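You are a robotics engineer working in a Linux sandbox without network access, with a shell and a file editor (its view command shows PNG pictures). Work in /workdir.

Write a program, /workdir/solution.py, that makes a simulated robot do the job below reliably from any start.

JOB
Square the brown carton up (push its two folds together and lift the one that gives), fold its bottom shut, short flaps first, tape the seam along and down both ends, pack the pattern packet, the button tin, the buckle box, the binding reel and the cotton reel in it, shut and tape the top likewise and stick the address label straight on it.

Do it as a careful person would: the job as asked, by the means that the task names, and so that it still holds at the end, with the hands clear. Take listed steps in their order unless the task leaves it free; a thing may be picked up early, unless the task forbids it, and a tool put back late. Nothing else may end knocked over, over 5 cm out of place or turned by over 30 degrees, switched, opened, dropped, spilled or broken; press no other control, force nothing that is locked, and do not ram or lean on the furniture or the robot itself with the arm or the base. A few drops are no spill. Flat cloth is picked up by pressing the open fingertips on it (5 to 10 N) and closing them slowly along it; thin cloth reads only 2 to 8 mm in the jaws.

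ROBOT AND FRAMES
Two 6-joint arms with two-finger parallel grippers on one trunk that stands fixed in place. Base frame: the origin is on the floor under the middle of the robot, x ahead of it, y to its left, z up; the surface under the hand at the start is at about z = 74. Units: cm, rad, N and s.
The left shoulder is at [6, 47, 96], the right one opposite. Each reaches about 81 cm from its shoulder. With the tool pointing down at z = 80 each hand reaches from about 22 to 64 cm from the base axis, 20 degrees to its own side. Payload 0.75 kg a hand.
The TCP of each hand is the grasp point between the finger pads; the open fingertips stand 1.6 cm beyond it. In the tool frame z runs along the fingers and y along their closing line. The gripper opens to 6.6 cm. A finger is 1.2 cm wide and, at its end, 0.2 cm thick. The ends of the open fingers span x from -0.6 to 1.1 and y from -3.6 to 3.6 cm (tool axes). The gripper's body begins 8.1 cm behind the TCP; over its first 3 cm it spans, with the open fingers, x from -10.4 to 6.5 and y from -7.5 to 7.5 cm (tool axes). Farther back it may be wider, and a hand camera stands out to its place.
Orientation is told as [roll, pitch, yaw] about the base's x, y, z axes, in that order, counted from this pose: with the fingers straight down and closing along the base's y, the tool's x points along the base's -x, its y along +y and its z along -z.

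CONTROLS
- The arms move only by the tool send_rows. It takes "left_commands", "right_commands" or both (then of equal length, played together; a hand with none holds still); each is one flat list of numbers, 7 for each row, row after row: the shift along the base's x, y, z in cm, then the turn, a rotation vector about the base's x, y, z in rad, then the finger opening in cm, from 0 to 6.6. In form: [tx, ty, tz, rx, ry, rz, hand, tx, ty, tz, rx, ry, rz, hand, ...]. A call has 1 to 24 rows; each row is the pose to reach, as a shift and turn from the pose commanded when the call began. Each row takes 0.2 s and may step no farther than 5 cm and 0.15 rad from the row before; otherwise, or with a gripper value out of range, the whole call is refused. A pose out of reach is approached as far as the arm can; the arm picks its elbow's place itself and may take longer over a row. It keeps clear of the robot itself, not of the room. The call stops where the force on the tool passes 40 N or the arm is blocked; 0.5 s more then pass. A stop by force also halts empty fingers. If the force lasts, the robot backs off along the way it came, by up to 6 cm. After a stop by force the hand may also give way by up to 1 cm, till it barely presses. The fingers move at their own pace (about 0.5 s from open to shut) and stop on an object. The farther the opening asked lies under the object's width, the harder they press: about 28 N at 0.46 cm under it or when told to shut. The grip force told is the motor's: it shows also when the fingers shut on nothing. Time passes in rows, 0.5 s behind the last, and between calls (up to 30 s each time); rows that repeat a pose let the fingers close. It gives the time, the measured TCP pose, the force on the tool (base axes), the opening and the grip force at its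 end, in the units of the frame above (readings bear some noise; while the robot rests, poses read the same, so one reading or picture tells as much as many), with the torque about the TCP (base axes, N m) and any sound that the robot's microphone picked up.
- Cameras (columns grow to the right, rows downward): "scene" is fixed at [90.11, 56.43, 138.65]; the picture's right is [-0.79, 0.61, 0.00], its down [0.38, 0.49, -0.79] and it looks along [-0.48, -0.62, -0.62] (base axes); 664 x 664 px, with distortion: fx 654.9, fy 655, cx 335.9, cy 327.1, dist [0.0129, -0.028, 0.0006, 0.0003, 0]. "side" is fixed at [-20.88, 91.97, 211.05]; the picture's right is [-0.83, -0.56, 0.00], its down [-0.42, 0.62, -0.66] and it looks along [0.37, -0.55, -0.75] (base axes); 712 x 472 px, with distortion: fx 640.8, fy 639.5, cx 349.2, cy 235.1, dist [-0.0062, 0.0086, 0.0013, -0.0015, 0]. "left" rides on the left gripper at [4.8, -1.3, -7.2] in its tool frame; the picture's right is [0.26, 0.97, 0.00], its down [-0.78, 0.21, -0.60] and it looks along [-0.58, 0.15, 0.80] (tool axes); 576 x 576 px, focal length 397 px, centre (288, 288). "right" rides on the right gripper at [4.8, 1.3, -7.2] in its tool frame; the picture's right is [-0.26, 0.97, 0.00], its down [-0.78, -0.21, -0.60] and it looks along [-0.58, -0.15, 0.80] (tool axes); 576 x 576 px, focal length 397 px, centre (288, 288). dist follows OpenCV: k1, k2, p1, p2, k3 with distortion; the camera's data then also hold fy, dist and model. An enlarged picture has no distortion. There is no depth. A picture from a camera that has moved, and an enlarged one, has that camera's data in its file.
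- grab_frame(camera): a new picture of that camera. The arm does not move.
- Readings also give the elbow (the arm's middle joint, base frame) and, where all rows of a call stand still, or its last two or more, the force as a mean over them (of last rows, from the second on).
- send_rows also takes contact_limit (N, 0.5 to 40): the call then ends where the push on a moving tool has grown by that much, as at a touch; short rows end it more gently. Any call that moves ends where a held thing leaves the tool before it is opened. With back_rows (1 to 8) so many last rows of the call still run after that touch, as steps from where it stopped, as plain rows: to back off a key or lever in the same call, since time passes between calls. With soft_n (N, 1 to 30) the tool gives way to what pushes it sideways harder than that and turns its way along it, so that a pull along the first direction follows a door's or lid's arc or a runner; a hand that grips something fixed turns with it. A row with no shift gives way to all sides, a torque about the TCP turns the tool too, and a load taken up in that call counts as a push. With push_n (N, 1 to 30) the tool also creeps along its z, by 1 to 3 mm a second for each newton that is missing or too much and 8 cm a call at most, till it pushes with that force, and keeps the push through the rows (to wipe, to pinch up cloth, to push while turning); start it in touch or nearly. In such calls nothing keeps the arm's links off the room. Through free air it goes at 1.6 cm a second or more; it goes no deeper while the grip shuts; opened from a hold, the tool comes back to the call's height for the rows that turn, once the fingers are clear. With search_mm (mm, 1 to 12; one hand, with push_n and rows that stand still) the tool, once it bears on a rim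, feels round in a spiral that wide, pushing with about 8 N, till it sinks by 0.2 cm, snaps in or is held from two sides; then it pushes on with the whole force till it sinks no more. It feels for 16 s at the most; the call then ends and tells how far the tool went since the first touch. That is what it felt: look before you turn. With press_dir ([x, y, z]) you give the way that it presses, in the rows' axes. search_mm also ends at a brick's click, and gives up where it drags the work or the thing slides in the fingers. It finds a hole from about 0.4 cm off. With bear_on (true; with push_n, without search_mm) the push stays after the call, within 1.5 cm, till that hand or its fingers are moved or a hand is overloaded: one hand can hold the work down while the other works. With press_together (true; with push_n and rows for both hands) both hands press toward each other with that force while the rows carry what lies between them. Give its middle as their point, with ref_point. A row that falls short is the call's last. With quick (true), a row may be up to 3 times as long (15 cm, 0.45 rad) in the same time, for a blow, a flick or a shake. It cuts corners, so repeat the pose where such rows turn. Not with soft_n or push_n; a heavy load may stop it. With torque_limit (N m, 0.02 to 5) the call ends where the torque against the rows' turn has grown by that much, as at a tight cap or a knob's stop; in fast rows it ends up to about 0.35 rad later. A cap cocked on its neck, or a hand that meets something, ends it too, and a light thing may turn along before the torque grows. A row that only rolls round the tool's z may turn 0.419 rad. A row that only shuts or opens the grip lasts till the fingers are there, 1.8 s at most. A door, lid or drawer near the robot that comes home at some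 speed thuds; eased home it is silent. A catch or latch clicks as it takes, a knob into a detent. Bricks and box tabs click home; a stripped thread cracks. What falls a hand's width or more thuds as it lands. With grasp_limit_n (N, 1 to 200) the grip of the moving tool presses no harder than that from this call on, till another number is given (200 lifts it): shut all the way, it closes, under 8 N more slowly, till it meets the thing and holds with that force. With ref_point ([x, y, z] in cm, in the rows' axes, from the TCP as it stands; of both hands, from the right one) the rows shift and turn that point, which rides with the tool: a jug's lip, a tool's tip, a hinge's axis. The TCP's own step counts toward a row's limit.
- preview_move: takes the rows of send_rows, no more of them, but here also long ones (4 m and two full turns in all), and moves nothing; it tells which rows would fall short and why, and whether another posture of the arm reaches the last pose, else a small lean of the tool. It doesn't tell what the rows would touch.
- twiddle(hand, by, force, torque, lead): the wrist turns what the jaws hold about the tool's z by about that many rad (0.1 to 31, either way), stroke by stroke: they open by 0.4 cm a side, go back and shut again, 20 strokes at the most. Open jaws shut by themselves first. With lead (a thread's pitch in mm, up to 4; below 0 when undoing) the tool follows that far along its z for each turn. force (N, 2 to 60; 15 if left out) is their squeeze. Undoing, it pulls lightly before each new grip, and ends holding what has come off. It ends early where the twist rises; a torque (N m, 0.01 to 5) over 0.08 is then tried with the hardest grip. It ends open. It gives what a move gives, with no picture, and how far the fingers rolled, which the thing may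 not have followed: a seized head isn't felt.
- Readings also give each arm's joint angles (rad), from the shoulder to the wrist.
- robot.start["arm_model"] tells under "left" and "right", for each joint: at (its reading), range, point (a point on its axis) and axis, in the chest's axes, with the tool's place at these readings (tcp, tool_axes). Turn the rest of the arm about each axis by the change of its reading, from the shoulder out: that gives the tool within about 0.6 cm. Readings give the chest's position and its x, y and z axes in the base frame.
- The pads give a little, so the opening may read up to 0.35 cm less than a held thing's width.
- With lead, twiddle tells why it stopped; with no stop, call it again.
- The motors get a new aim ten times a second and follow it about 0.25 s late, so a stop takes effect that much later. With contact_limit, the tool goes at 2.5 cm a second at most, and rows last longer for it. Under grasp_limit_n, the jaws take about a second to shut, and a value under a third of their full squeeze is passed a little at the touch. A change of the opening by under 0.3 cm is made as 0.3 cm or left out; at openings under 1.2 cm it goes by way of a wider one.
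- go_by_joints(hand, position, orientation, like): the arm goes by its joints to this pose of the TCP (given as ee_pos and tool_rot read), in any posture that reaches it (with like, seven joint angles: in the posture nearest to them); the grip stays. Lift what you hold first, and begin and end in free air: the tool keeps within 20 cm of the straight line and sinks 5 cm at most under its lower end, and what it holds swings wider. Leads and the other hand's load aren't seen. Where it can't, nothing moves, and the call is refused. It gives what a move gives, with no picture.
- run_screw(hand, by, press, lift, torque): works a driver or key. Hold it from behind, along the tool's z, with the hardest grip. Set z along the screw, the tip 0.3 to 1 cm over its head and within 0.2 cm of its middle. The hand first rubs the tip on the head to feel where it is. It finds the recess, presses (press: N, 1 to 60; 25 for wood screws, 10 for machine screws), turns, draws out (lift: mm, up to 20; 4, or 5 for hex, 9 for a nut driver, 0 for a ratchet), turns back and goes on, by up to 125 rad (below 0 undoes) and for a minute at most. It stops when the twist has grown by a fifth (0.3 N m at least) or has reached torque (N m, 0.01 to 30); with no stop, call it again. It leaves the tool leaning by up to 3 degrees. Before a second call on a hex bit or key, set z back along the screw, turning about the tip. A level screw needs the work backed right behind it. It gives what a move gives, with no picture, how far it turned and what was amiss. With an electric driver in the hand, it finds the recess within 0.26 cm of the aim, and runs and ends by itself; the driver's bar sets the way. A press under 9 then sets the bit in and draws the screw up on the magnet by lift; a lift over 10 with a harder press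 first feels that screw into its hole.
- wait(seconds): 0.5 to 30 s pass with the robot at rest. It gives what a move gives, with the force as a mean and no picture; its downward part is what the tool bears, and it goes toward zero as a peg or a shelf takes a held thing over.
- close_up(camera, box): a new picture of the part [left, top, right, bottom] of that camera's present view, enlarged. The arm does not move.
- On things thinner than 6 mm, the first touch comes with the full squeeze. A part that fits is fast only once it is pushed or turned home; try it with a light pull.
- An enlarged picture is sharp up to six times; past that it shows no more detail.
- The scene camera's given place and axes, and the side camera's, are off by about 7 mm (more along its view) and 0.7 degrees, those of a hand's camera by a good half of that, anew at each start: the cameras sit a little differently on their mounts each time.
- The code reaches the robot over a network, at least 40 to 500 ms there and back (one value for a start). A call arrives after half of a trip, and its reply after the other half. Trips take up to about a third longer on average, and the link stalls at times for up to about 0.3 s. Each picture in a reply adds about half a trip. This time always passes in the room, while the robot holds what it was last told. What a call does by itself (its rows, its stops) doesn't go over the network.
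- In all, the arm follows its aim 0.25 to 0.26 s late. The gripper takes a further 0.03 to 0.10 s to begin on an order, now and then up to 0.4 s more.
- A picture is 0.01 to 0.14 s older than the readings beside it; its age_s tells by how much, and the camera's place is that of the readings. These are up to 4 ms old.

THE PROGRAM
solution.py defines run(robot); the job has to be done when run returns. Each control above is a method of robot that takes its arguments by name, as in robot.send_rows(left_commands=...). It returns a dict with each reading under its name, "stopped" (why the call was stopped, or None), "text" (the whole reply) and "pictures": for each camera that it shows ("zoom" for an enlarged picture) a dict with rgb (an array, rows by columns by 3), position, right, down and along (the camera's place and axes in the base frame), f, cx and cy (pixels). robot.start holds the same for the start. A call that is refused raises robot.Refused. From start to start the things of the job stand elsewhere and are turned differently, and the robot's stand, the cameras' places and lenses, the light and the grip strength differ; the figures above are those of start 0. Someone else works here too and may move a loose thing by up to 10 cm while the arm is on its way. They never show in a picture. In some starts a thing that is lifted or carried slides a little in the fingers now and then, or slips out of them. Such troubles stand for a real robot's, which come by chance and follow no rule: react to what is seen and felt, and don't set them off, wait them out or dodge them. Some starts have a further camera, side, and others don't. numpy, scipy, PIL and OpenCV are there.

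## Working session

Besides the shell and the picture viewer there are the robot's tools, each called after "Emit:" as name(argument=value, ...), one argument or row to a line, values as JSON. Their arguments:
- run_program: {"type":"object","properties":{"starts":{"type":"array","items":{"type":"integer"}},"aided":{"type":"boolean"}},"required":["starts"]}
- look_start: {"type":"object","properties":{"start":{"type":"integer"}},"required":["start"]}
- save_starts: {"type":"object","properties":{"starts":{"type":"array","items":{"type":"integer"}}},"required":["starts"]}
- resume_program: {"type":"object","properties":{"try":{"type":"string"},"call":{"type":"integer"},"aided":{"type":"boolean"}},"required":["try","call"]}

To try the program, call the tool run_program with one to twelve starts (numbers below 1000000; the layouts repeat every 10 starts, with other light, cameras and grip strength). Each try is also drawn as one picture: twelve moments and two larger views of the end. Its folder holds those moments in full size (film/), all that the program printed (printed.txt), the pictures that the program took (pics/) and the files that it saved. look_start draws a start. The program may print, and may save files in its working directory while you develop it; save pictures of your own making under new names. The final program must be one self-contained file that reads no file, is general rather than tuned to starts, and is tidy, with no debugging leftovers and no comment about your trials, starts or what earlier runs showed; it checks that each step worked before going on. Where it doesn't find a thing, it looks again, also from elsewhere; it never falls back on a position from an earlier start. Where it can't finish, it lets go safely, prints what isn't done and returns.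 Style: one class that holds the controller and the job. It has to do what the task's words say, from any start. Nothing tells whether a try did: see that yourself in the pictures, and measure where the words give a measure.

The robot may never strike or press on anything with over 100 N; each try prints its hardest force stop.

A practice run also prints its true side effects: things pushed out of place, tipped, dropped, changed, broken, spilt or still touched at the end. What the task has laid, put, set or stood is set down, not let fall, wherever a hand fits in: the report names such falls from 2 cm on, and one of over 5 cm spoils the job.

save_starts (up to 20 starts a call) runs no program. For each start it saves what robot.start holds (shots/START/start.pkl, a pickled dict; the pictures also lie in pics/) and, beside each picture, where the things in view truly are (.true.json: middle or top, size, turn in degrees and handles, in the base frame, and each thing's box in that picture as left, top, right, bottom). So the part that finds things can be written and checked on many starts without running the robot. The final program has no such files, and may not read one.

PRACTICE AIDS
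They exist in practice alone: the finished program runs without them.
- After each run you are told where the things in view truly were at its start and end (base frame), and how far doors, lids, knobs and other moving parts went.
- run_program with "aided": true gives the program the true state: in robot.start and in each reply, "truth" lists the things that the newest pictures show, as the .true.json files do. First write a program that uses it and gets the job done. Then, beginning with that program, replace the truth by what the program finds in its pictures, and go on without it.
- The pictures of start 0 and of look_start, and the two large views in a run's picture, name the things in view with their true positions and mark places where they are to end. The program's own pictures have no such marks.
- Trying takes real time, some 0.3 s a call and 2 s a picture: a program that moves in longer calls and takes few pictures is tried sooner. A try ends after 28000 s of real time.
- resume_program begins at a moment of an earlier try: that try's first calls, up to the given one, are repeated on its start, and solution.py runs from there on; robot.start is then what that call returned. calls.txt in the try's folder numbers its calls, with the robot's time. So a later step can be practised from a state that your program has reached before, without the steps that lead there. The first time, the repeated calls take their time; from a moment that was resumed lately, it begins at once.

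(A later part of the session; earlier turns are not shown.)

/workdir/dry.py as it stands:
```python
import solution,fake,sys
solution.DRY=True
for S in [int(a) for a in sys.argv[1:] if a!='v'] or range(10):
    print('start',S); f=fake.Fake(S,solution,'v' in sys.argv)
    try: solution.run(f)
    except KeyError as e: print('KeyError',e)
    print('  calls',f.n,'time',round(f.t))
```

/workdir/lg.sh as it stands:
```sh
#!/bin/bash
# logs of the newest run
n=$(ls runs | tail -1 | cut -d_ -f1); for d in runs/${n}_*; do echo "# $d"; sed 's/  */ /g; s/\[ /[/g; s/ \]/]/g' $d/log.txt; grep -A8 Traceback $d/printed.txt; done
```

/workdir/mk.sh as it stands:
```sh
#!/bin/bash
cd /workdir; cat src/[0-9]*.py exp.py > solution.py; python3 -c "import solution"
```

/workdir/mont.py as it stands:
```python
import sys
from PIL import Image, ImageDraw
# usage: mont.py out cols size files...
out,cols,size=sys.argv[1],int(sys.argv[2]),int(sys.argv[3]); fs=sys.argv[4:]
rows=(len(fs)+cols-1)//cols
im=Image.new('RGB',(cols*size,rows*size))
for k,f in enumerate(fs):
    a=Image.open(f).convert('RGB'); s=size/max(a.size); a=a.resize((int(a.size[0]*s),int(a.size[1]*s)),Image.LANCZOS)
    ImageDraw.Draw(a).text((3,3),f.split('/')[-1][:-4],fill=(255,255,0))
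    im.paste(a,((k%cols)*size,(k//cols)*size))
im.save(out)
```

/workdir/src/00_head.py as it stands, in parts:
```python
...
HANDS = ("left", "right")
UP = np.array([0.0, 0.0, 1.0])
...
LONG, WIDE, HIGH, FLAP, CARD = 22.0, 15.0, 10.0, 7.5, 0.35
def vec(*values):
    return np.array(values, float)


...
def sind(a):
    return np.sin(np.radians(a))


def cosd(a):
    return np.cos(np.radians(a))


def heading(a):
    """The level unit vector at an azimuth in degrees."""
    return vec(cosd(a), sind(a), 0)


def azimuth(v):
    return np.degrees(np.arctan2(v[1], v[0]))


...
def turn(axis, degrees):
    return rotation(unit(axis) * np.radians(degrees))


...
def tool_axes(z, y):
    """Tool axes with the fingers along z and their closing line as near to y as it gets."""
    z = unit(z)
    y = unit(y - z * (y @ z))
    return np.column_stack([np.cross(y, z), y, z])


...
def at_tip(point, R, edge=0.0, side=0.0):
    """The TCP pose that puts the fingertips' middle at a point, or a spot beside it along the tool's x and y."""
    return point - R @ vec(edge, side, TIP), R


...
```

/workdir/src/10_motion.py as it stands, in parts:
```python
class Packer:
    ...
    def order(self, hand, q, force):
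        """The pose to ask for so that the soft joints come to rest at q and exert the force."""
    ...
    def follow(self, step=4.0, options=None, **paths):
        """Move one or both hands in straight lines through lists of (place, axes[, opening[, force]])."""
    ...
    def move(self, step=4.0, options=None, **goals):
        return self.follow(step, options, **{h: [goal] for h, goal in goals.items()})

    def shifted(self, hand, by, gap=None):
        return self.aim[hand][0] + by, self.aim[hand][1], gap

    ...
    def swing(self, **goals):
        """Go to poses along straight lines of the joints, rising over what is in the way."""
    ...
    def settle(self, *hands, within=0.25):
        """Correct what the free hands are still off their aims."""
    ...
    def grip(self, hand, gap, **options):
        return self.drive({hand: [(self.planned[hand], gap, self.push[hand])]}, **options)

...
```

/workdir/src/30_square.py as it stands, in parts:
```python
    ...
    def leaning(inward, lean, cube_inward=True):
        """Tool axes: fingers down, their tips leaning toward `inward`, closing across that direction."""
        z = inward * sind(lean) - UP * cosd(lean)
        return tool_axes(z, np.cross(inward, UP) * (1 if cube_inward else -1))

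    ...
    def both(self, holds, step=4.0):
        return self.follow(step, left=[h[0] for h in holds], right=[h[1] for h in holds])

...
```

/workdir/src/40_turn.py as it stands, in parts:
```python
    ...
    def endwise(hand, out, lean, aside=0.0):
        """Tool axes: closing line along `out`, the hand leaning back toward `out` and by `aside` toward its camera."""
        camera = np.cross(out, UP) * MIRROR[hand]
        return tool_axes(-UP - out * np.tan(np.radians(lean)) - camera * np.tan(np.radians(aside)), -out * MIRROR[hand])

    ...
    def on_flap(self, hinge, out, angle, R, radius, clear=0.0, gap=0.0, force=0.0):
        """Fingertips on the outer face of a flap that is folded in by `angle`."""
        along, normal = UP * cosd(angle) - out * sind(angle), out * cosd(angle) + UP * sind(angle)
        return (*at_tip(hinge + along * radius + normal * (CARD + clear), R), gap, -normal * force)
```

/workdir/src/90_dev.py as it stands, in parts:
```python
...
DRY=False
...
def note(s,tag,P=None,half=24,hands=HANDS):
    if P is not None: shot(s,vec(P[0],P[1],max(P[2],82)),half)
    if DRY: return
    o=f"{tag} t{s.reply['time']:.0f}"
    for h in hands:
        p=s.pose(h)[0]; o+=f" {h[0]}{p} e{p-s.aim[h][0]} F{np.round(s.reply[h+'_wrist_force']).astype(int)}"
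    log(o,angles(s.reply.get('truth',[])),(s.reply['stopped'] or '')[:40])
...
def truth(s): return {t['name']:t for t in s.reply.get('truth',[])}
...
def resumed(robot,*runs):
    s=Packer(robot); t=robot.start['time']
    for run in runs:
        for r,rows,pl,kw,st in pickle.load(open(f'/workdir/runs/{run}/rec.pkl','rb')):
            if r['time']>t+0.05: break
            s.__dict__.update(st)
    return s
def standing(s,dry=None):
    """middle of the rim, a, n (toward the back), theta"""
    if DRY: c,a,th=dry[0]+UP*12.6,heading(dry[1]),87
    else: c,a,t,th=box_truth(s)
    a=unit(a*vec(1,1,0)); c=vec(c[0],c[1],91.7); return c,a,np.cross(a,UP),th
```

Emit:
run_program(
  starts=[15,25],
  aided=true,
)

```text
start 15: the program ran to its end; ended at 82 s after 54 calls; force stops 0; side effects: kit carton front bottom is still touched; picture: runs/032_start15/film.png
truly, at the start (base frame, cm): brown carton middle [37.2, 15.5, 74.2], turned -90.0 degrees; pattern packet middle [43.7, 44.4, 75.9], turned 98.0 degrees; brown carton inside top [32.7, 15.5, 81.8], turned -90.0 degrees; button tin middle [53.2, 40.4, 76.1], turned 94.0 degrees; buckle box middle [52.6, 49.4, 76.0], turned 86.0 degrees; binding reel middle [61.7, 41.0, 76.0], turned 94.0 degrees; cotton reel middle [61.2, 50.0, 77.4], turned 94.0 degrees; address label middle [51.3, -39.7, 82.4], turned -91.0 degrees; brown carton back wall middle [37.1, 0.5, 75.1], turned to 178.0 degrees (shut 90.0, open 0.0); brown carton back bottom flap middle [28.2, 0.5, 75.1], turned to 0.0 degrees (shut 90.0, open 0.0); brown carton back top flap middle [46.0, 0.4, 75.1], turned to 0.0 degrees (shut 90.0, open 0.0); brown carton front bottom flap middle [28.3, 15.5, 74.2], turned to 0.0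 degrees (shut 90.0, open 0.0); brown carton left wall middle [37.2, 19.0, 74.8], turned to 2.0 degrees (shut 90.0, open 0.0); brown carton front top flap middle [46.1, 15.4, 74.2], turned to 0.0 degrees (shut 90.0, open 0.0); brown carton left bottom flap middle [28.7, 19.0, 74.8], turned to 0.0 degrees (shut 90.0, open 0.0); brown carton left top flap middle [45.7, 18.9, 74.8], turned to 0.0 degrees (shut 90.0, open 0.0)
truly, at the end (base frame, cm): brown carton middle [32.6, 6.5, 86.6], turned -81.0 degrees; pattern packet middle [43.7, 44.4, 75.9], turned 98.0 degrees; brown carton inside top [40.2, 7.7, 91.1], turned -81.0 degrees; button tin middle [53.2, 40.4, 76.1], turned 94.0 degrees; buckle box middle [52.6, 49.4, 76.0], turned 86.0 degrees; binding reel middle [61.7, 41.0, 76.0], turned 94.0 degrees; cotton reel middle [61.2, 50.0, 77.4], turned 94.0 degrees; address label middle [51.3, -39.7, 82.4], turned -91.0 degrees; brown carton front bottom flap middle [32.7, 6.5, 95.5], turned to 1.4 degrees (shut 90.0, open 0.0); brown carton right bottom flap middle [41.6, -0.2, 92.9], turned to 66.0 degrees (shut 90.0, open 0.0); brown carton left bottom flap middle [38.9, 14.7, 92.1], turned to 79.1 degrees (shut 90.0, open 0.0); brown carton back bottom flap middle [47.9, 8.4, 95.5], turned to -1.4 degrees (shut 90.0, open 0.0); brown carton right wall middle [42.0, -3.6, 86.7], turned to 87.6 degrees (shut 90.0, open 0.0); brown carton left wall middle [38.4, 18.5, 86.7], turned to 87.6 degrees (shut 90.0, open 0.0); brown carton back wall middle [47.8, 8.4, 86.7], turned to 92.4 degrees (shut 90.0, open 0.0); brown carton front top flap middle [32.8, 6.5, 77.8], turned to 3.1 degrees (shut 90.0, open 0.0)
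truly, parts that move: brown carton back wall turns from 90 (shut) to 0 (open) degrees: 178 at the start, 45 to 178 on the way, 92.4 at the end; brown carton back bottom flap turns from 90 (shut) to 0 (open) degrees: 0 at the start, -5.2 to 2.7 on the way, -1.4 at the end; brown carton back top flap turns from 90 (shut) to 0 (open) degrees: 0 at the start, 0 to 1 on the way, 0.5 at the end; brown carton front bottom flap turns from 90 (shut) to 0 (open) degrees: 0 at the start, -3.1 to 1.7 on the way, 1.4 at the end; brown carton left wall turns from 90 (shut) to 0 (open) degrees: 2 at the start, 2 to 135 on the way, 87.6 at the end; brown carton front top flap turns from 90 (shut) to 0 (open) degrees: 0 at the start, 0 to 3.4 on the way, 3.1 at the end; brown carton left bottom flap turns from 90 (shut) to 0 (open) degrees: 0 at the start, 0 to 127.9 on the way, 79.1 at the end; brown carton left top flap turns from 90 (shut) to 0 (open) degrees: 0 at the start, 0 to 0 on the way, 0 at the end

start 25: the program ran to its end; ended at 105 s after 54 calls; force stops 0; side effects: kit carton front bottom is still touched; picture: runs/032_start25/film.png
truly, at the start (base frame, cm): brown carton middle [37.2, 15.5, 74.2], turned -90.0 degrees; pattern packet middle [43.7, 44.4, 75.9], turned 98.0 degrees; brown carton inside top [32.7, 15.5, 81.8], turned -90.0 degrees; button tin middle [53.1, 40.5, 76.1], turned 94.0 degrees; buckle box middle [52.6, 49.5, 76.0], turned 86.0 degrees; binding reel middle [61.7, 41.0, 76.0], turned 94.0 degrees; cotton reel middle [61.2, 50.0, 77.4], turned 94.0 degrees; address label middle [51.3, -39.7, 82.4], turned -91.0 degrees; brown carton back wall middle [37.1, 0.5, 75.1], turned to 178.0 degrees (shut 90.0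, open 0.0); brown carton back bottom flap middle [28.2, 0.6, 75.1], turned to 0.0 degrees (shut 90.0, open 0.0); brown carton back top flap middle [46.0, 0.4, 75.1], turned to 0.0 degrees (shut 90.0, open 0.0); brown carton front bottom flap middle [28.3, 15.5, 74.2], turned to 0.0 degrees (shut 90.0, open 0.0); brown carton left wall middle [37.2, 19.0, 74.8], turned to 2.0 degrees (shut 90.0, open 0.0); brown carton front top flap middle [46.1, 15.4, 74.2], turned to 0.0 degrees (shut 90.0, open 0.0); brown carton left bottom flap middle [28.7, 19.1, 74.8], turned to 0.0 degrees (shut 90.0, open 0.0); brown carton left top flap middle [45.7, 18.9, 74.8], turned to 0.0 degrees (shut 90.0, open 0.0)
truly, at the end (base frame, cm): brown carton middle [32.6, 5.7, 86.6], turned -79.0 degrees; pattern packet middle [43.7, 44.4, 75.9], turned 98.0 degrees; brown carton inside top [40.1, 7.2, 91.1], turned -79.0 degrees; button tin middle [53.1, 40.5, 76.1], turned 94.0 degrees; buckle box middle [52.6, 49.5, 76.0], turned 86.0 degrees; binding reel middle [61.7, 41.0, 76.0], turned 94.0 degrees; cotton reel middle [61.2, 50.0, 77.4], turned 94.0 degrees; address label middle [51.3, -39.7, 82.4], turned -91.0 degrees; brown carton front bottom flap middle [32.7, 5.7, 95.5], turned to 1.5 degrees (shut 90.0, open 0.0); brown carton right bottom flap middle [41.8, -0.5, 92.7], turned to 68.5 degrees (shut 90.0, open 0.0); brown carton left bottom flap middle [38.5, 14.2, 92.1], turned to 78.1 degrees (shut 90.0, open 0.0); brown carton back bottom flap middle [47.8, 8.2, 95.5], turned to -1.4 degrees (shut 90.0, open 0.0); brown carton right wall middle [42.4, -4.0, 86.6], turned to 87.6 degrees (shut 90.0, open 0.0); brown carton left wall middle [38.0, 17.9, 86.6], turned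 to 87.6 degrees (shut 90.0, open 0.0); brown carton back wall middle [47.7, 8.2, 86.7], turned to 92.4 degrees (shut 90.0, open 0.0); brown carton front top flap middle [32.8, 5.8, 77.8], turned to 3.3 degrees (shut 90.0, open 0.0)
truly, parts that move: brown carton back wall turns from 90 (shut) to 0 (open) degrees: 178 at the start, 45 to 178 on the way, 92.4 at the end; brown carton back bottom flap turns from 90 (shut) to 0 (open) degrees: 0 at the start, -5.2 to 1.8 on the way, -1.4 at the end; brown carton back top flap turns from 90 (shut) to 0 (open) degrees: 0 at the start, 0 to 1.7 on the way, 0.5 at the end; brown carton front bottom flap turns from 90 (shut) to 0 (open) degrees: 0 at the start, -3.4 to 1.7 on the way, 1.5 at the end; brown carton left wall turns from 90 (shut) to 0 (open) degrees: 2 at the start, 2 to 135 on the way, 87.6 at the end; brown carton front top flap turns from 90 (shut) to 0 (open) degrees: 0 at the start, -2.2 to 3.3 on the way, 3.3 at the end; brown carton left bottom flap turns from 90 (shut) to 0 (open) degrees: 0 at the start, 0 to 127.8 on the way, 78.1 at the end; brown carton left top flap turns from 90 (shut) to 0 (open) degrees: 0 at the start, 0 to 0 on the way, 0 at the end
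```

```bash
cd /workdir && ./lg.sh | cut -c1-220
```

```text
# runs/032_start15
lifted t11 l[37.2 29. 75.8] e[-0.1 0.1 0.] F[9 18 -5] r[37.7 -10. 80.3] e[0.4 0.4 1.] F[-3 -25 1] th=20 B[f0 b0 l0] T[f0 b0 l0] C=[37.5, 16.4, 74.2] y-91 t0 
free t26 l[37.1 25.6 83.] e[-0.1 -0. -0.1] F[5 -2 -6] r[37.1 -17.5 92.1] e[-0.2 -0.1 -0.1] F[6 4 -1] th=67 B[f0 l0] T[b0 l0 r-0] C=[37.4, 7.9, 74.2] y-90 t0 
pinched t36 l[27.6 2.1 93.2] e[0. 0. -0.1] F[0 -1 -6] r[34. -26.1 104.1] e[-0. -0.1 0.1] F[-1 0 -4] th=67 B[f0 b-5 l0] T[f3 b0 r-0] C=[34.7, 7.8, 76.6] y-92 t13 
up t40 l[47.3 1.6 99.2] e[0.4 0.3 1.1] F[-10 10 3] r[34. -26.1 104.2] e[-0. -0.1 0.2] F[-1 1 -3] th=68 B[f0 b2 l0 r-0] T[b1] C=[31.8, 5.9, 87.5] y-78 t90 
rel t43 l[44.7 4. 103.1] e[0.3 0.1 0.] F[12 -10 3] r[34. -26.1 104.2] e[0. -0.1 0.2] F[2 2 -1] th=68 B[f0 b1 l0 r0] T[b1] C=[31.8, 6.4, 86.6] y-79 t90 
anch t47 l[31.6 8.1 96.2] e[0. 0.1 -0.3] F[2 0 4] r[34. -26.1 104.2] e[0. -0.1 0.2] F[1 1 -1] th=68 B[f-1 b1 l0 r0] T[f1] C=[31.8, 6.4, 86.6] y-79 t90 
30 t52 l[31.5 8.1 96.2] e[-0.1 0.1 -0.3] F[-1 4 2] r[35.5 -2. 98.2] e[-0.1 -0.1 -0.1] F[-8 -12 -1] th=90 B[f-1 b1 l0 r27] T[f1] C=[31.7, 6.4, 86.6] y-79 t90 
90 t55 l[32.1 8.5 96.2] e[0.5 0.5 -0.3] F[1 2 1] r[40.8 2.6 92.9] e[-1.1 0.7 -0.2] F[5 9 6] th=87 B[f-3 b-2 l0 r89] T[r-0] C=[32.4, 6.8, 86.6] y-77 t90 
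over t57 l[32. 8.3 96.2] e[0.4 0.4 -0.3] F[1 2 1] r[41.5 1.2 89.3] e[-0.6 0.6 0.2] F[3 12 8] th=87 B[f-3 b-1 l0 r127] T[b1 r-0] C=[32.3, 6.6, 86.6] y-78 t90 
let t60 l[31.8 8.2 96.2] e[0.2 0.3 -0.3] F[0 3 2] r[40. -3.9 103.7] e[0.1 -0.2 -0.1] F[0 0 -4] th=87 B[f-2 b-1 l0 r72] T[f1] C=[32.1, 6.5, 86.6] y-79 t89 
rel t62 l[29.4 19.6 102.3] e[-0. -0.1 -0.2] F[5 -5 2] r[40. -3.9 103.8] e[0.1 -0.2 0.1] F[0 0 -4] th=87 B[f-1 b-1 l0 r66] T[l0] C=[32.3, 6.6, 86.6] y-79 t90 
anch t68 l[29.3 19.8 102.3] e[-0.2 0. -0.2] F[4 -4 1] r[32.5 5.2 96.3] e[-0. 0. -0.2] F[1 2 4] th=87 B[f2 b-1 l0 r66] T[f1] C=[32.2, 6.6, 86.6] y-80 t90 
30 t74 l[32.8 16. 98.2] e[0.1 0.3 -0.] F[-6 10 0] r[32.6 5.1 96.3] e[0. -0.1 -0.2] F[2 0 6] th=87 B[f1 b-1 l30 r66] T[f0] C=[32.3, 6.5, 86.6] y-80 t90 
90 t77 l[39.9 14.1 93.3] e[0. -0.2 0.3] F[4 -3 6] r[33.3 4.8 96.3] e[0.8 -0.3 -0.2] F[3 -1 3] th=92 B[f1 b-1 l89 r66] T[l0] C=[33.1, 6.3, 86.6] y-83 t90 
over t79 l[39.9 15.4 89.6] e[0.2 -0.2 0.5] F[2 -7 13] r[32.9 5. 96.3] e[0.3 -0.2 -0.2] F[1 1 3] th=92 B[f1 b-1 l128 r66] T[b0 l0] C=[32.7, 6.4, 86.6] y-81 t90 
let t82 l[36. 18.7 103.7] e[-0. -0.1 -0.1] F[0 -1 -4] r[32.9 5. 96.3] e[0.3 -0.1 -0.2] F[2 0 3] th=88 B[f1 b-1 l79 r66] T[f3] C=[32.6, 6.5, 86.6] y-81 t90 
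# runs/032_start25
lifted t13 l[37. 28.9 75.9] e[-0.2 0.2 0.] F[7 20 -9] r[37.5 -10.2 80.2] e[0.3 0.5 0.9] F[-2 -24 1] th=20 B[f0 b0 l0] T[f0 b0 l0] C=[37.2, 16.2, 74.2] y-91 t0 
free t30 l[37.1 25.4 83.1] e[-0.1 0. -0.1] F[5 -2 -5] r[37.1 -17.9 92.] e[-0. -0.3 -0.2] F[6 4 -1] th=68 B[f-0 l0 r-0] T[f1 l0] C=[37.0, 7.8, 74.2] y-91 t0 
pinched t43 l[27.5 2.3 93.1] e[0.1 0.1 -0.1] F[1 1 -6] r[34. -26.1 104.] e[0. -0.1 -0.] F[0 0 -3] th=68 B[f-0 b-5 l0 r-0] T[b0] C=[34.1, 7.9, 76.6] y-91 t13 
up t48 l[47.1 1.4 98.8] e[0.2 0.1 0.7] F[-10 11 -1] r[34.1 -26.1 104.1] e[0.1 -0.1 0.1] F[1 -1 -3] th=70 B[f-0 b2 l0 r-0] T[b0] C=[31.6, 5.2, 87.2] y-78 t89 
rel t52 l[44.6 3.9 103.2] e[0.2 -0. 0.1] F[11 -10 3] r[34.1 -26.1 104.1] e[0.1 -0.1 0.1] F[0 2 -3] th=70 B[f-0 b2 l-0 r0] T[b0] C=[31.7, 5.6, 86.6] y-77 t90 
anch t58 l[31.3 7. 96.5] e[-0.2 -0. -0.] F[-3 4 0] r[34.1 -26.1 104.2] e[0.1 -0.1 0.2] F[1 1 0] th=70 B[f-1 b1 l-0 r0] T[f1 l0] C=[31.5, 5.5, 86.6] y-77 t89 
30 t64 l[31.3 7. 96.5] e[-0.1 0. -0.] F[-2 4 3] r[35.4 -2.8 98.1] e[-0.1 -0.1 -0.1] F[-7 -12 0] th=90 B[f-1 b1 l-0 r27] T[f1 l0] C=[31.5, 5.6, 86.6] y-77 t89 
90 t68 l[32.1 7.6 96.4] e[0.7 0.5 -0.1] F[2 4 2] r[40.4 2.2 92.8] e[-1.2 0.8 -0.2] F[5 8 7] th=87 B[f-3 b-2 l-0 r90] T[f-2 b2] C=[32.4, 6.1, 86.6] y-75 t90 
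over t70 l[32. 7.4 96.4] e[0.6 0.4 -0.1] F[2 2 2] r[41.2 0.8 89.2] e[-0.7 0.7 0.2] F[2 12 8] th=87 B[f-3 b-1 l-0 r126] T[b1] C=[32.3, 5.9, 86.6] y-76 t90 
let t74 l[31.7 7.3 96.4] e[0.3 0.2 -0.1] F[0 2 3] r[39.9 -4.4 103.6] e[0.1 -0.2 -0.1] F[-1 0 -4] th=87 B[f-1 b-1 l-0 r75] T[f1 l0] C=[32.0, 5.8, 86.6] y-76 t89 
rel t78 l[28.7 18.7 102.5] e[-0.2 -0.1 -0.] F[4 -5 2] r[39.9 -4.4 103.8] e[0.1 -0.2 0.] F[0 1 -3] th=87 B[f-1 b-1 l-0 r75] T[l0] C=[32.4, 5.9, 86.6] y-76 t90 
anch t86 l[28.6 18.8 102.4] e[-0.3 0. -0.1] F[3 -4 0] r[32.7 4.4 96.3] e[-0. -0. -0.2] F[3 0 4] th=87 B[f2 b-1 l-0 r69] T[f1] C=[32.3, 5.9, 86.6] y-77 t90 
30 t94 l[32.4 15.2 98.2] e[-0.1 0.1 0.] F[-6 9 2] r[32.7 4.4 96.3] e[0. -0. -0.2] F[2 -1 4] th=87 B[f1 b-1 l30 r69] T[f0] C=[32.3, 5.8, 86.6] y-78 t90 
90 t98 l[39.5 13.6 93.4] e[-0.2 -0.3 0.3] F[4 -2 8] r[33.4 4.1 96.3] e[0.7 -0.4 -0.2] F[-2 -6 0] th=92 B[f1 b-1 l88 r68] T[l0] C=[33.1, 5.5, 86.6] y-81 t90 
over t101 l[39.6 15. 89.6] e[0.2 -0.3 0.5] F[2 -6 14] r[33. 4.2 96.2] e[0.3 -0.2 -0.2] F[-1 -3 2] th=92 B[f1 b-1 l128 r68] T[b0 l0] C=[32.7, 5.6, 86.6] y-79 t90 
let t104 l[35.7 18.3 103.7] e[0. -0. -0.] F[0 -1 -4] r[32.9 4.3 96.3] e[0.2 -0.2 -0.2] F[0 -2 4] th=88 B[f2 b-1 l78 r68] T[f3] C=[32.6, 5.7, 86.6] y-79 t90 
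```

```bash
cd /workdir && cp exp.py old/exp032.py
cat > exp.py <<'E'
def run(robot):
    s=resumed(robot,'032_start15') if not DRY else dryresume(robot,'032_start15')
    spot=vec(42,-2,74); yaw=140
    s.note('r',spot+UP*14)
    c,a,n,th=standing(s,(vec(40.2,7.7,74),99)); p,R=s.aim['right']; c[2]=74
    s.move(left=s.shifted('left',vec(-2,10,2)))
    s.follow(2,right=[(c+(spot-c)*f+turn(UP,(yaw-azimuth(a))*f)@(p-c)+UP*0.2,turn(UP,(yaw-azimuth(a))*f)@R) for f in np.linspace(0,1,6)])
    s.grip('right',4); s.move(right=s.shifted('right',UP*6-heading(yaw)*3+heading(yaw+90)*2)); s.note('rel',spot+UP*14)
    c,a,n,th=standing(s,(spot,yaw)); s.blocks['carton']=(c,a,12.5,8,99.2)
    def lg(angle,**k): return [s.on_flap(c+n*g*7.5,n*g,angle,s.leaning(-n*g,40),np.interp(angle,[30,80],[6.3,5.6]),**k) for g in (1,-1)]
    p=lg(0,clear=4.5); s.swing(left=p[0][:3],right=p[1][:3])
    s.both([lg(0,clear=1.5)]); s.settle(*HANDS)
    for A in (5,12,20,30,45,60,75,90):
        s.both([lg(A,force=4)],1); s.note(str(A),spot+UP*16 if A in (12,30,60,90) else None,18)
        if A==30 and not DRY and truth(s)['brown carton back bottom flap']['now']<15: return
E
cat >> src/90_dev.py <<'E'
def dryresume(robot,*runs):
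    robot.start['time']=1e9; s=resumed(robot,*runs); robot.c=dict(s.sent); robot.q=dict(s.planned); return s
E
./mk.sh && python3 dry.py 15 | cut -c1-150
```

```text
start 15
  call 5 run:508  l: w60.5 room0.22 q4 1.32 jump0.12 q=[0.5, 1.01, 0.3, 0.73, 1.88, 1.58] r: w54.4 room0.01 q4 0.46 jump0.13 q=[0.92, -0.09, 2.05, -0.
  call 6 both:317  l: w60.5 room0.23 q4 1.85 jump0.05 q=[0.55, 0.99, 0.3, 0.73, 1.85, 1.62] r: w39.5 room0.01 q4 0.49 jump0.13 q=[0.91, 0.02, 1.92, -0
  call 7 run:509  l: w60.2 room0.28 q4 1.78 jump0.14 q=[0.55, 0.94, 0.44, 0.72, 1.78, 1.56] r: w38.9 room0.02 q4 0.46 jump0.02 q=[0.91, 0.02, 1.95, -0
  call 8 both:317  l: w60.2 room0.28 q4 1.76 jump0.02 q=[0.61, 0.94, 0.44, 0.72, 1.76, 1.58] r: w40.9 room0.02 q4 0.47 jump0.03 q=[0.91, 0.08, 1.86, -
  call 9 both:317  l: w60.2 room0.28 q4 1.75 jump0.01 q=[0.63, 0.95, 0.44, 0.72, 1.75, 1.59] r: w41.5 room0.02 q4 0.48 jump0.03 q=[0.91, 0.1, 1.83, -0
  call 10 both:317  l: w60.2 room0.26 q4 1.74 jump0.01 q=[0.64, 0.96, 0.44, 0.72, 1.74, 1.61] r: w42.1 room0.02 q4 0.48 jump0.03 q=[0.91, 0.13, 1.8, -
  call 11 both:317  l: w60.2 room0.25 q4 1.73 jump0.01 q=[0.65, 0.97, 0.43, 0.71, 1.73, 1.62] r: w42.8 room0.02 q4 0.48 jump0.02 q=[0.9, 0.17, 1.77, -
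  call 12 both:317  l: w60.2 room0.23 q4 1.71 jump0.01 q=[0.67, 0.99, 0.43, 0.71, 1.71, 1.62] r: w43.4 room0.02 q4 0.46 jump0.03 q=[0.9, 0.22, 1.74, -
  call 13 both:317  l: w60.2 room0.21 q4 1.68 jump0.02 q=[0.68, 1.02, 0.42, 0.7, 1.68, 1.62] r: w43.7 room0.02 q4 0.44 jump0.02 q=[0.9, 0.26, 1.73, -0
  call 14 both:317  l: w60.2 room0.18 q4 1.66 jump0.02 q=[0.68, 1.04, 0.42, 0.7, 1.66, 1.61] r: w43.6 room0.02 q4 0.40 jump0.02 q=[0.9, 0.3, 1.74, -0.
  call 15 both:317  l: w60.2 room0.17 q4 1.64 jump0.02 q=[0.67, 1.05, 0.44, 0.7, 1.64, 1.59] r: w43.3 room0.02 q4 0.37 jump0.02 q=[0.9, 0.33, 1.75, -0
  calls 15 time 22
```

Emit:
resume_program(
  try="032_start15",
  call=54,
  aided=true,
)

```text
start 15: the program ran to its end; ended at 99 s after 16 calls; force stops 0; side effects: kit carton back bottom is still touched; kit carton front bottom is still touched; picture: runs/033_start15/film.png
truly, at the start (base frame, cm): brown carton middle [37.2, 15.5, 74.2], turned -90.0 degrees; pattern packet middle [43.7, 44.4, 75.9], turned 98.0 degrees; brown carton inside top [32.7, 15.5, 81.8], turned -90.0 degrees; button tin middle [53.2, 40.4, 76.1], turned 94.0 degrees; buckle box middle [52.6, 49.4, 76.0], turned 86.0 degrees; binding reel middle [61.7, 41.0, 76.0], turned 94.0 degrees; cotton reel middle [61.2, 50.0, 77.4], turned 94.0 degrees; address label middle [51.3, -39.7, 82.4], turned -91.0 degrees; brown carton back wall middle [37.1, 0.5, 75.1], turned to 178.0 degrees (shut 90.0, open 0.0); brown carton back bottom flap middle [28.2, 0.5, 75.1], turned to 0.0 degrees (shut 90.0, open 0.0); brown carton back top flap middle [46.0, 0.4, 75.1], turned to 0.0 degrees (shut 90.0, open 0.0); brown carton front bottom flap middle [28.3, 15.5, 74.2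], turned to 0.0 degrees (shut 90.0, open 0.0); brown carton left wall middle [37.2, 19.0, 74.8], turned to 2.0 degrees (shut 90.0, open 0.0); brown carton front top flap middle [46.1, 15.4, 74.2], turned to 0.0 degrees (shut 90.0, open 0.0); brown carton left bottom flap middle [28.7, 19.0, 74.8], turned to 0.0 degrees (shut 90.0, open 0.0); brown carton left top flap middle [45.7, 18.9, 74.8], turned to 0.0 degrees (shut 90.0, open 0.0)
truly, at the end (base frame, cm): brown carton middle [38.1, -7.5, 87.7], turned -36.0 degrees; pattern packet middle [43.7, 44.4, 75.9], turned 98.0 degrees; brown carton inside top [42.8, -1.1, 91.6], turned -36.0 degrees; button tin middle [53.2, 40.4, 76.1], turned 94.0 degrees; buckle box middle [52.6, 49.4, 76.0], turned 86.0 degrees; binding reel middle [61.7, 41.0, 76.0], turned 94.0 degrees; cotton reel middle [61.2, 50.0, 77.4], turned 94.0 degrees; address label middle [51.3, -39.7, 82.4], turned -91.0 degrees; brown carton back bottom flap middle [47.4, 4.9, 95.4], turned to 6.5 degrees (shut 90.0, open 0.0); brown carton front bottom flap middle [38.7, -6.7, 96.5], turned to 6.8 degrees (shut 90.0, open 0.0); brown carton back wall middle [47.2, 4.8, 86.6], turned to 90.1 degrees (shut 90.0, open 0.0); brown carton right bottom flap middle [49.1, -5.6, 93.3], turned to 66.1 degrees (shut 90.0, open 0.0); brown carton left bottom flap middle [36.8, 3.5, 93.2], turned to 67.8 degrees (shut 90.0, open 0.0); brown carton right wall middle [51.6, -8.0, 87.1], turned to 89.9 degrees (shut 90.0, open 0.0); brown carton left wall middle [33.7, 5.3, 87.1], turned to 89.9 degrees (shut 90.0, open 0.0); brown carton front top flap middle [37.7, -8.0, 78.8], turned to 1.4 degrees (shut 90.0, open 0.0)
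truly, parts that move: brown carton back wall turns from 90 (shut) to 0 (open) degrees: 178 at the start, 45 to 178 on the way, 90.1 at the end; brown carton back bottom flap turns from 90 (shut) to 0 (open) degrees: 0 at the start, -5.2 to 6.5 on the way, 6.5 at the end; brown carton back top flap turns from 90 (shut) to 0 (open) degrees: 0 at the start, 0 to 2.4 on the way, 2.4 at the end; brown carton front bottom flap turns from 90 (shut) to 0 (open) degrees: 0 at the start, -3.1 to 6.8 on the way, 6.8 at the end; brown carton left wall turns from 90 (shut) to 0 (open) degrees: 2 at the start, 2 to 135 on the way, 89.9 at the end; brown carton front top flap turns from 90 (shut) to 0 (open) degrees: 0 at the start, -1.4 to 3.4 on the way, 1.4 at the end; brown carton left bottom flap turns from 90 (shut) to 0 (open) degrees: 0 at the start, 0 to 127.9 on the way, 67.8 at the end; brown carton left top flap turns from 90 (shut) to 0 (open) degrees: 0 at the start, 0 to 0 on the way, 0 at the end
```

```bash
cd /workdir && ./lg.sh | cut -c1-220; cat > lastz.sh <<'E'
#!/bin/bash
# lastz.sh count cols size [run]
d=${4:-$(ls -d runs/* | tail -1)}; python3 mont.py v/m.png $2 $3 $(ls $d/pics/*.png | grep -v _scene | tail -$1)
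E
chmod +x lastz.sh; ./lastz.sh 6 3 450
```

```text
# runs/033_start15
r t82 l[36. 18.7 103.7] e[-0.1 -0.1 -0.1] F[0 -1 -4] r[32.9 5. 96.3] e[0.3 -0.1 -0.2] F[2 0 4] th=88 B[f1 b-1 l79 r66] T[f3] C=[32.6, 6.5, 86.6] y-81 t90 
rel t89 l[33.9 28.8 105.6] e[-0.2 -0. -0.1] F[4 -2 0] r[38.8 -12.3 102.6] e[0.1 -0.1 -0.1] F[0 -1 -3] th=87 B[f-0 b-1 l68 r66] T[f1] C=[36.2, -8.0, 86.6] y-39 t90 
5 t96 l[46.8 5.8 97.8] e[1.1 1. -1.1] F[18 -2 2] r[36. -9. 99.1] e[0. -0.3 -0.2] F[-10 -13 -2] th=90 B[f7 b6 l68 r66] T[b1] C=[37.2, -8.8, 86.7] y-36 t90 
12 t97 l[47.2 6.1 97.7] e[1.9 2. -1.2] F[4 11 -1] r[36.4 -8.6 98.9] e[-0.1 -0.5 -0.2] F[-12 -16 -1] th=90 B[f7 b6 l68 r66] T[b1] C=[37.4, -8.5, 87.1] y-36 t92 
20 t98 l[48. 6.5 97.7] e[3.1 3.1 -1.] F[0 16 1] r[36.9 -8.1 98.5] e[-0.1 -0.6 -0.5] F[-15 -19 1] th=90 B[f7 b6 l68 r66] T[b2] C=[37.7, -8.1, 87.4] y-36 t93 
30 t99 l[48.8 6.8 97.1] e[4.5 4.3 -1.3] F[5 17 2] r[37.4 -7.6 97.7] e[-0.3 -1. -0.8] F[-18 -22 2] th=90 B[f7 b6 l68 r66] T[f1] C=[38.1, -7.6, 87.7] y-36 t94 
```

View /workdir/v/m.png

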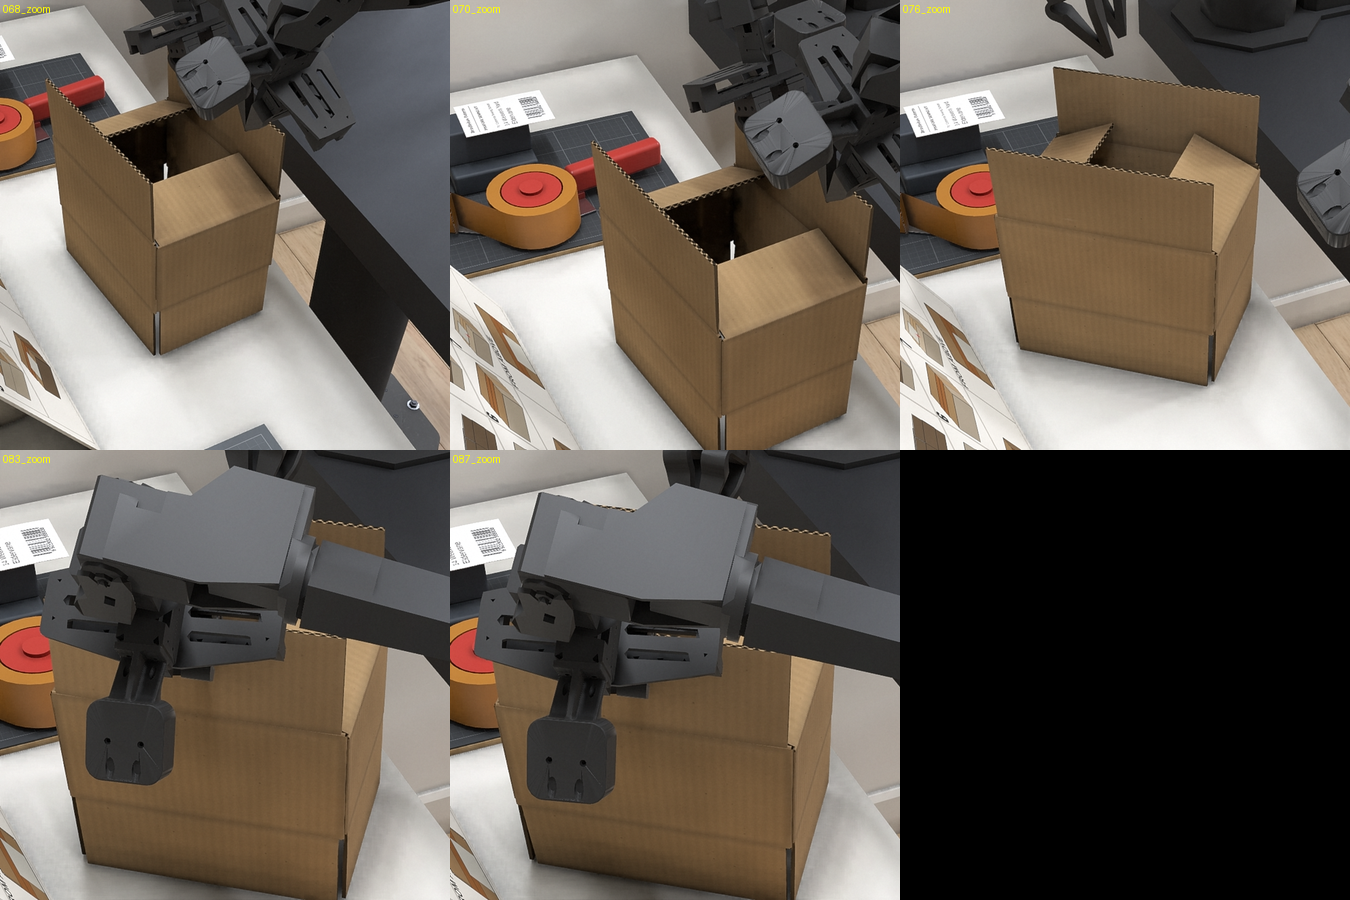

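```bash
cd /workdir
python3 - <<'E'
s=open('src/40_turn.py').read()
s+='''
    def tuck(self, rim, along):
        """Hold both short flaps flat and bend the near long flap in over them, so that it keeps them down."""
        across = np.cross(along, UP)
        hinge = rim - across * (WIDE + CARD) / 2 - along * 5.3

        def astride(angle, radius, gap):
            R = turn(along, angle) @ tool_axes(along * sind(10) - UP * cosd(10), -across)
            return (*at_tip(hinge + turn(along, angle) @ UP * radius, R), gap)

        def press(height):
            return (*at_tip(rim + along * 6.5 + across * 3 + UP * height, self.endwise("left", along, 33, -5)), 0)

        self.move(left=press(9), right=astride(0, 6, 3.2))
        self.move(1.5, left=press(-0.2), right=astride(0, -0.2, 3.2))
        self.note("flat", rim, 18)
        self.follow(1.5, right=[astride(a, a / 27 - 0.2, 3.2) for a in (11, 22, 32)])
        self.note("rolled", rim, 18)
        self.follow(left=[press(1), press(4), self.shifted("left", along * 10 + UP * 9)], right=[astride(32, 1.2, gap) for gap in (1.5, 0, 0)])
        self.note("pinch", rim, 18)
        self.follow(1.5, right=[astride(a, 1.2, 0) for a in (40, 48)])
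        self.note("48", rim, 18)
        self.follow(2, right=[astride(30, 1.2, 0), astride(20, 1.2, 0), astride(20, 1.5, 2), astride(20, 2, 3), astride(20, 12, 3)])
        self.note("let", rim, 18)

    def fold_long(self, rim, along):
        """Fold both long flaps down; the left hand stays on them, a finger on each."""
        across = np.cross(along, UP)
        R = tool_axes(-along * sind(35) - UP * cosd(35), across)
        gap = 4.5

        def far(angle, clear=0.0, force=3.0):
            p, _, _, push = self.on_flap(rim + across * WIDE / 2 + along * np.interp(angle, [30, 60], [0, 2]), across, angle, R, 5.4, clear, force=force)
            return p - across * gap / 2, R, gap, push

        def near(angle, clear=0.0, force=3.0):
            return self.on_flap(rim - across * WIDE / 2 - along * np.interp(angle, [50, 80], [0, 3]), -across, angle,
                                tool_axes(-UP + across * 0.45 + along * 0.6, across), np.interp(angle, [50, 85], [6, 4.5]), clear, force=force)

        p, _, _, _ = far(0, 2, 0)
        self.swing(left=(p + UP * 5, R, gap), right=near(20, 4, 0)[:3])
        self.move(left=far(0, 2, 0), right=near(20, 2, 0))
        for a, b in ((0, 20), (20, 40), (40, 65), (55, 85), (70, 90), (90, 90)):
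            self.move(1.2, left=far(a), right=near(b))
            self.note(f"{a} {b}", rim if a in (20, 55, 90) else None, 18)
        self.move(right=self.shifted("right", UP * 8 - along * 10), left=far(90, 0, 8))
        self.note("held", rim, 18)
'''
open('src/40_turn.py','w').write(s)
E
cat > exp.py <<'E'
def run(robot):
    s=resumed(robot,'032_start15') if not DRY else dryresume(robot,'032_start15')
    spot=vec(40,-1,74); yaw=110
    s.note('r',spot+UP*14)
    c,a,n,th=standing(s,(vec(40.2,7.7,74),99)); p,R=s.aim['right']; c[2]=74
    s.follow(2,right=[(c+(spot-c)*f+turn(UP,(yaw-azimuth(a))*f)@(p-c)+UP*0.2,turn(UP,(yaw-azimuth(a))*f)@R) for f in np.linspace(0,1,6)])
    s.grip('right',3.2); s.note('rel',spot+UP*14)
    c,a,n,th=standing(s,(spot,yaw)); s.blocks['carton']=(c,a,12.5,8,99.2)
    s.tuck(c,a)
    c,a,n,th=standing(s,(spot,yaw))
    s.fold_long(c,a)
E
./mk.sh && python3 dry.py 15 v | cut -c1-190
```

```text
start 15
  call 1 run:550  r: w55.7 room0.62 q4 1.15 jump0.07 q=[0.84, 0.34, 1.44, 0.43, 1.17, -1.25]
  call 2 run:551  r: w49.4 room0.88 q4 1.17 jump0.00 q=[0.84, 0.34, 1.44, 0.43, 1.17, -1.25]
  call 3 tuck:438  l: w49.3 room0.96 q4 0.96 jump0.09 q=[0.74, 0.26, 1.44, 0.39, 0.96, 0.97] r: w51.6 room0.81 q4 1.22 jump0.08 q=[0.87, 0.33, 1.3, 0.15, 1.38, -1.07]
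  call 4 tuck:439  l: w48.4 room0.87 q4 0.71 jump0.05 q=[0.74, 0.35, 1.64, 0.51, 0.71, 0.8] r: w50.9 room0.83 q4 1.20 jump0.04 q=[0.87, 0.39, 1.46, 0.17, 1.2, -1.12]
  call 5 tuck:441  r: w58.5 room0.23 q4 1.33 jump0.15 q=[0.76, 0.84, 0.73, 0.42, 1.97, -1.02]
  call 6 tuck:443  l: w47.2 room0.91 q4 0.75 jump0.12 q=[0.6, -0.03, 1.83, 0.49, 0.93, 0.76] r: w58.6 room0.21 q4 1.98 jump0.02 q=[0.75, 0.85, 0.71, 0.42, 1.98, -1.02]
  call 7 tuck:445  r: w60.5 room0.01 q4 2.09 jump0.20 q=[0.72, 1.13, 0.3, 0.65, 2.18, -0.81]
  call 8 tuck:447  r: w60.5 room0.02 q4 1.69 jump0.26 q=[0.76, 0.86, 0.3, 0.37, 2.18, -0.94]
  call 9 fold_long:465  l: w54.8 room0.76 q4 0.93 jump0.06 q=[0.73, 0.47, 1.08, 0.32, 1.05, -0.46] r: w60.5 room0.05 q4 0.81 jump0.13 q=[0.95, 0.09, 1.66, 0.29, 0.81, 1.95]
  call 10 fold_long:465  l: w55.6 room0.72 q4 1.05 jump0.05 q=[0.75, 0.51, 1.02, 0.31, 1.06, -0.56] r: w43.9 room0.95 q4 0.65 jump0.13 q=[0.96, 0.08, 1.8, 0.31, 0.65, 2.1]
  call 11 fold_long:466  l: w54.4 room0.70 q4 0.90 jump0.10 q=[0.75, 0.52, 1.18, 0.35, 0.9, -0.63] r: w43.6 room0.98 q4 0.66 jump0.04 q=[0.93, 0.13, 1.73, 0.34, 0.66, 2.05]
  call 12 fold_long:468  l: w53.0 room0.75 q4 0.87 jump0.04 q=[0.8, 0.46, 1.24, 0.33, 0.87, -0.58] r: w44.7 room1.03 q4 0.66 jump0.03 q=[0.89, 0.19, 1.68, 0.36, 0.67, 2.01]
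  call 13 fold_long:468  l: w52.2 room0.77 q4 0.84 jump0.03 q=[0.84, 0.44, 1.29, 0.32, 0.84, -0.55] r: w45.7 room0.97 q4 0.67 jump0.03 q=[0.87, 0.25, 1.63, 0.38, 0.67, 1.97]
  call 14 fold_long:468  l: w51.3 room0.80 q4 0.78 jump0.03 q=[0.86, 0.41, 1.38, 0.31, 0.78, -0.54] r: w45.2 room0.93 q4 0.62 jump0.04 q=[0.83, 0.29, 1.67, 0.45, 0.62, 1.87]
  call 15 fold_long:468  l: w49.5 room0.83 q4 0.72 jump0.05 q=[0.87, 0.37, 1.47, 0.32, 0.72, -0.55] r: w44.1 room0.94 q4 0.58 jump0.05 q=[0.8, 0.28, 1.75, 0.52, 0.58, 1.77]
  call 16 fold_long:468  l: w48.3 room0.85 q4 0.68 jump0.03 q=[0.88, 0.37, 1.52, 0.33, 0.68, -0.56] r: w43.3 room0.93 q4 0.57 jump0.01 q=[0.8, 0.29, 1.75, 0.53, 0.57, 1.76]
  call 17 fold_long:468  l: w47.4 room0.82 q4 0.62 jump0.03 q=[0.88, 0.4, 1.56, 0.34, 0.62, -0.58] r: w43.2 room0.93 q4 0.57 jump0.00 q=[0.8, 0.29, 1.75, 0.53, 0.57, 1.76]
  call 18 fold_long:470  l: w47.1 room0.80 q4 0.62 jump0.01 q=[0.88, 0.42, 1.57, 0.34, 0.62, -0.58] r: w43.8 room1.00 q4 0.64 jump0.08 q=[0.56, 0.07, 1.73, 0.55, 0.86, 1.62]
  calls 18 time 33
```

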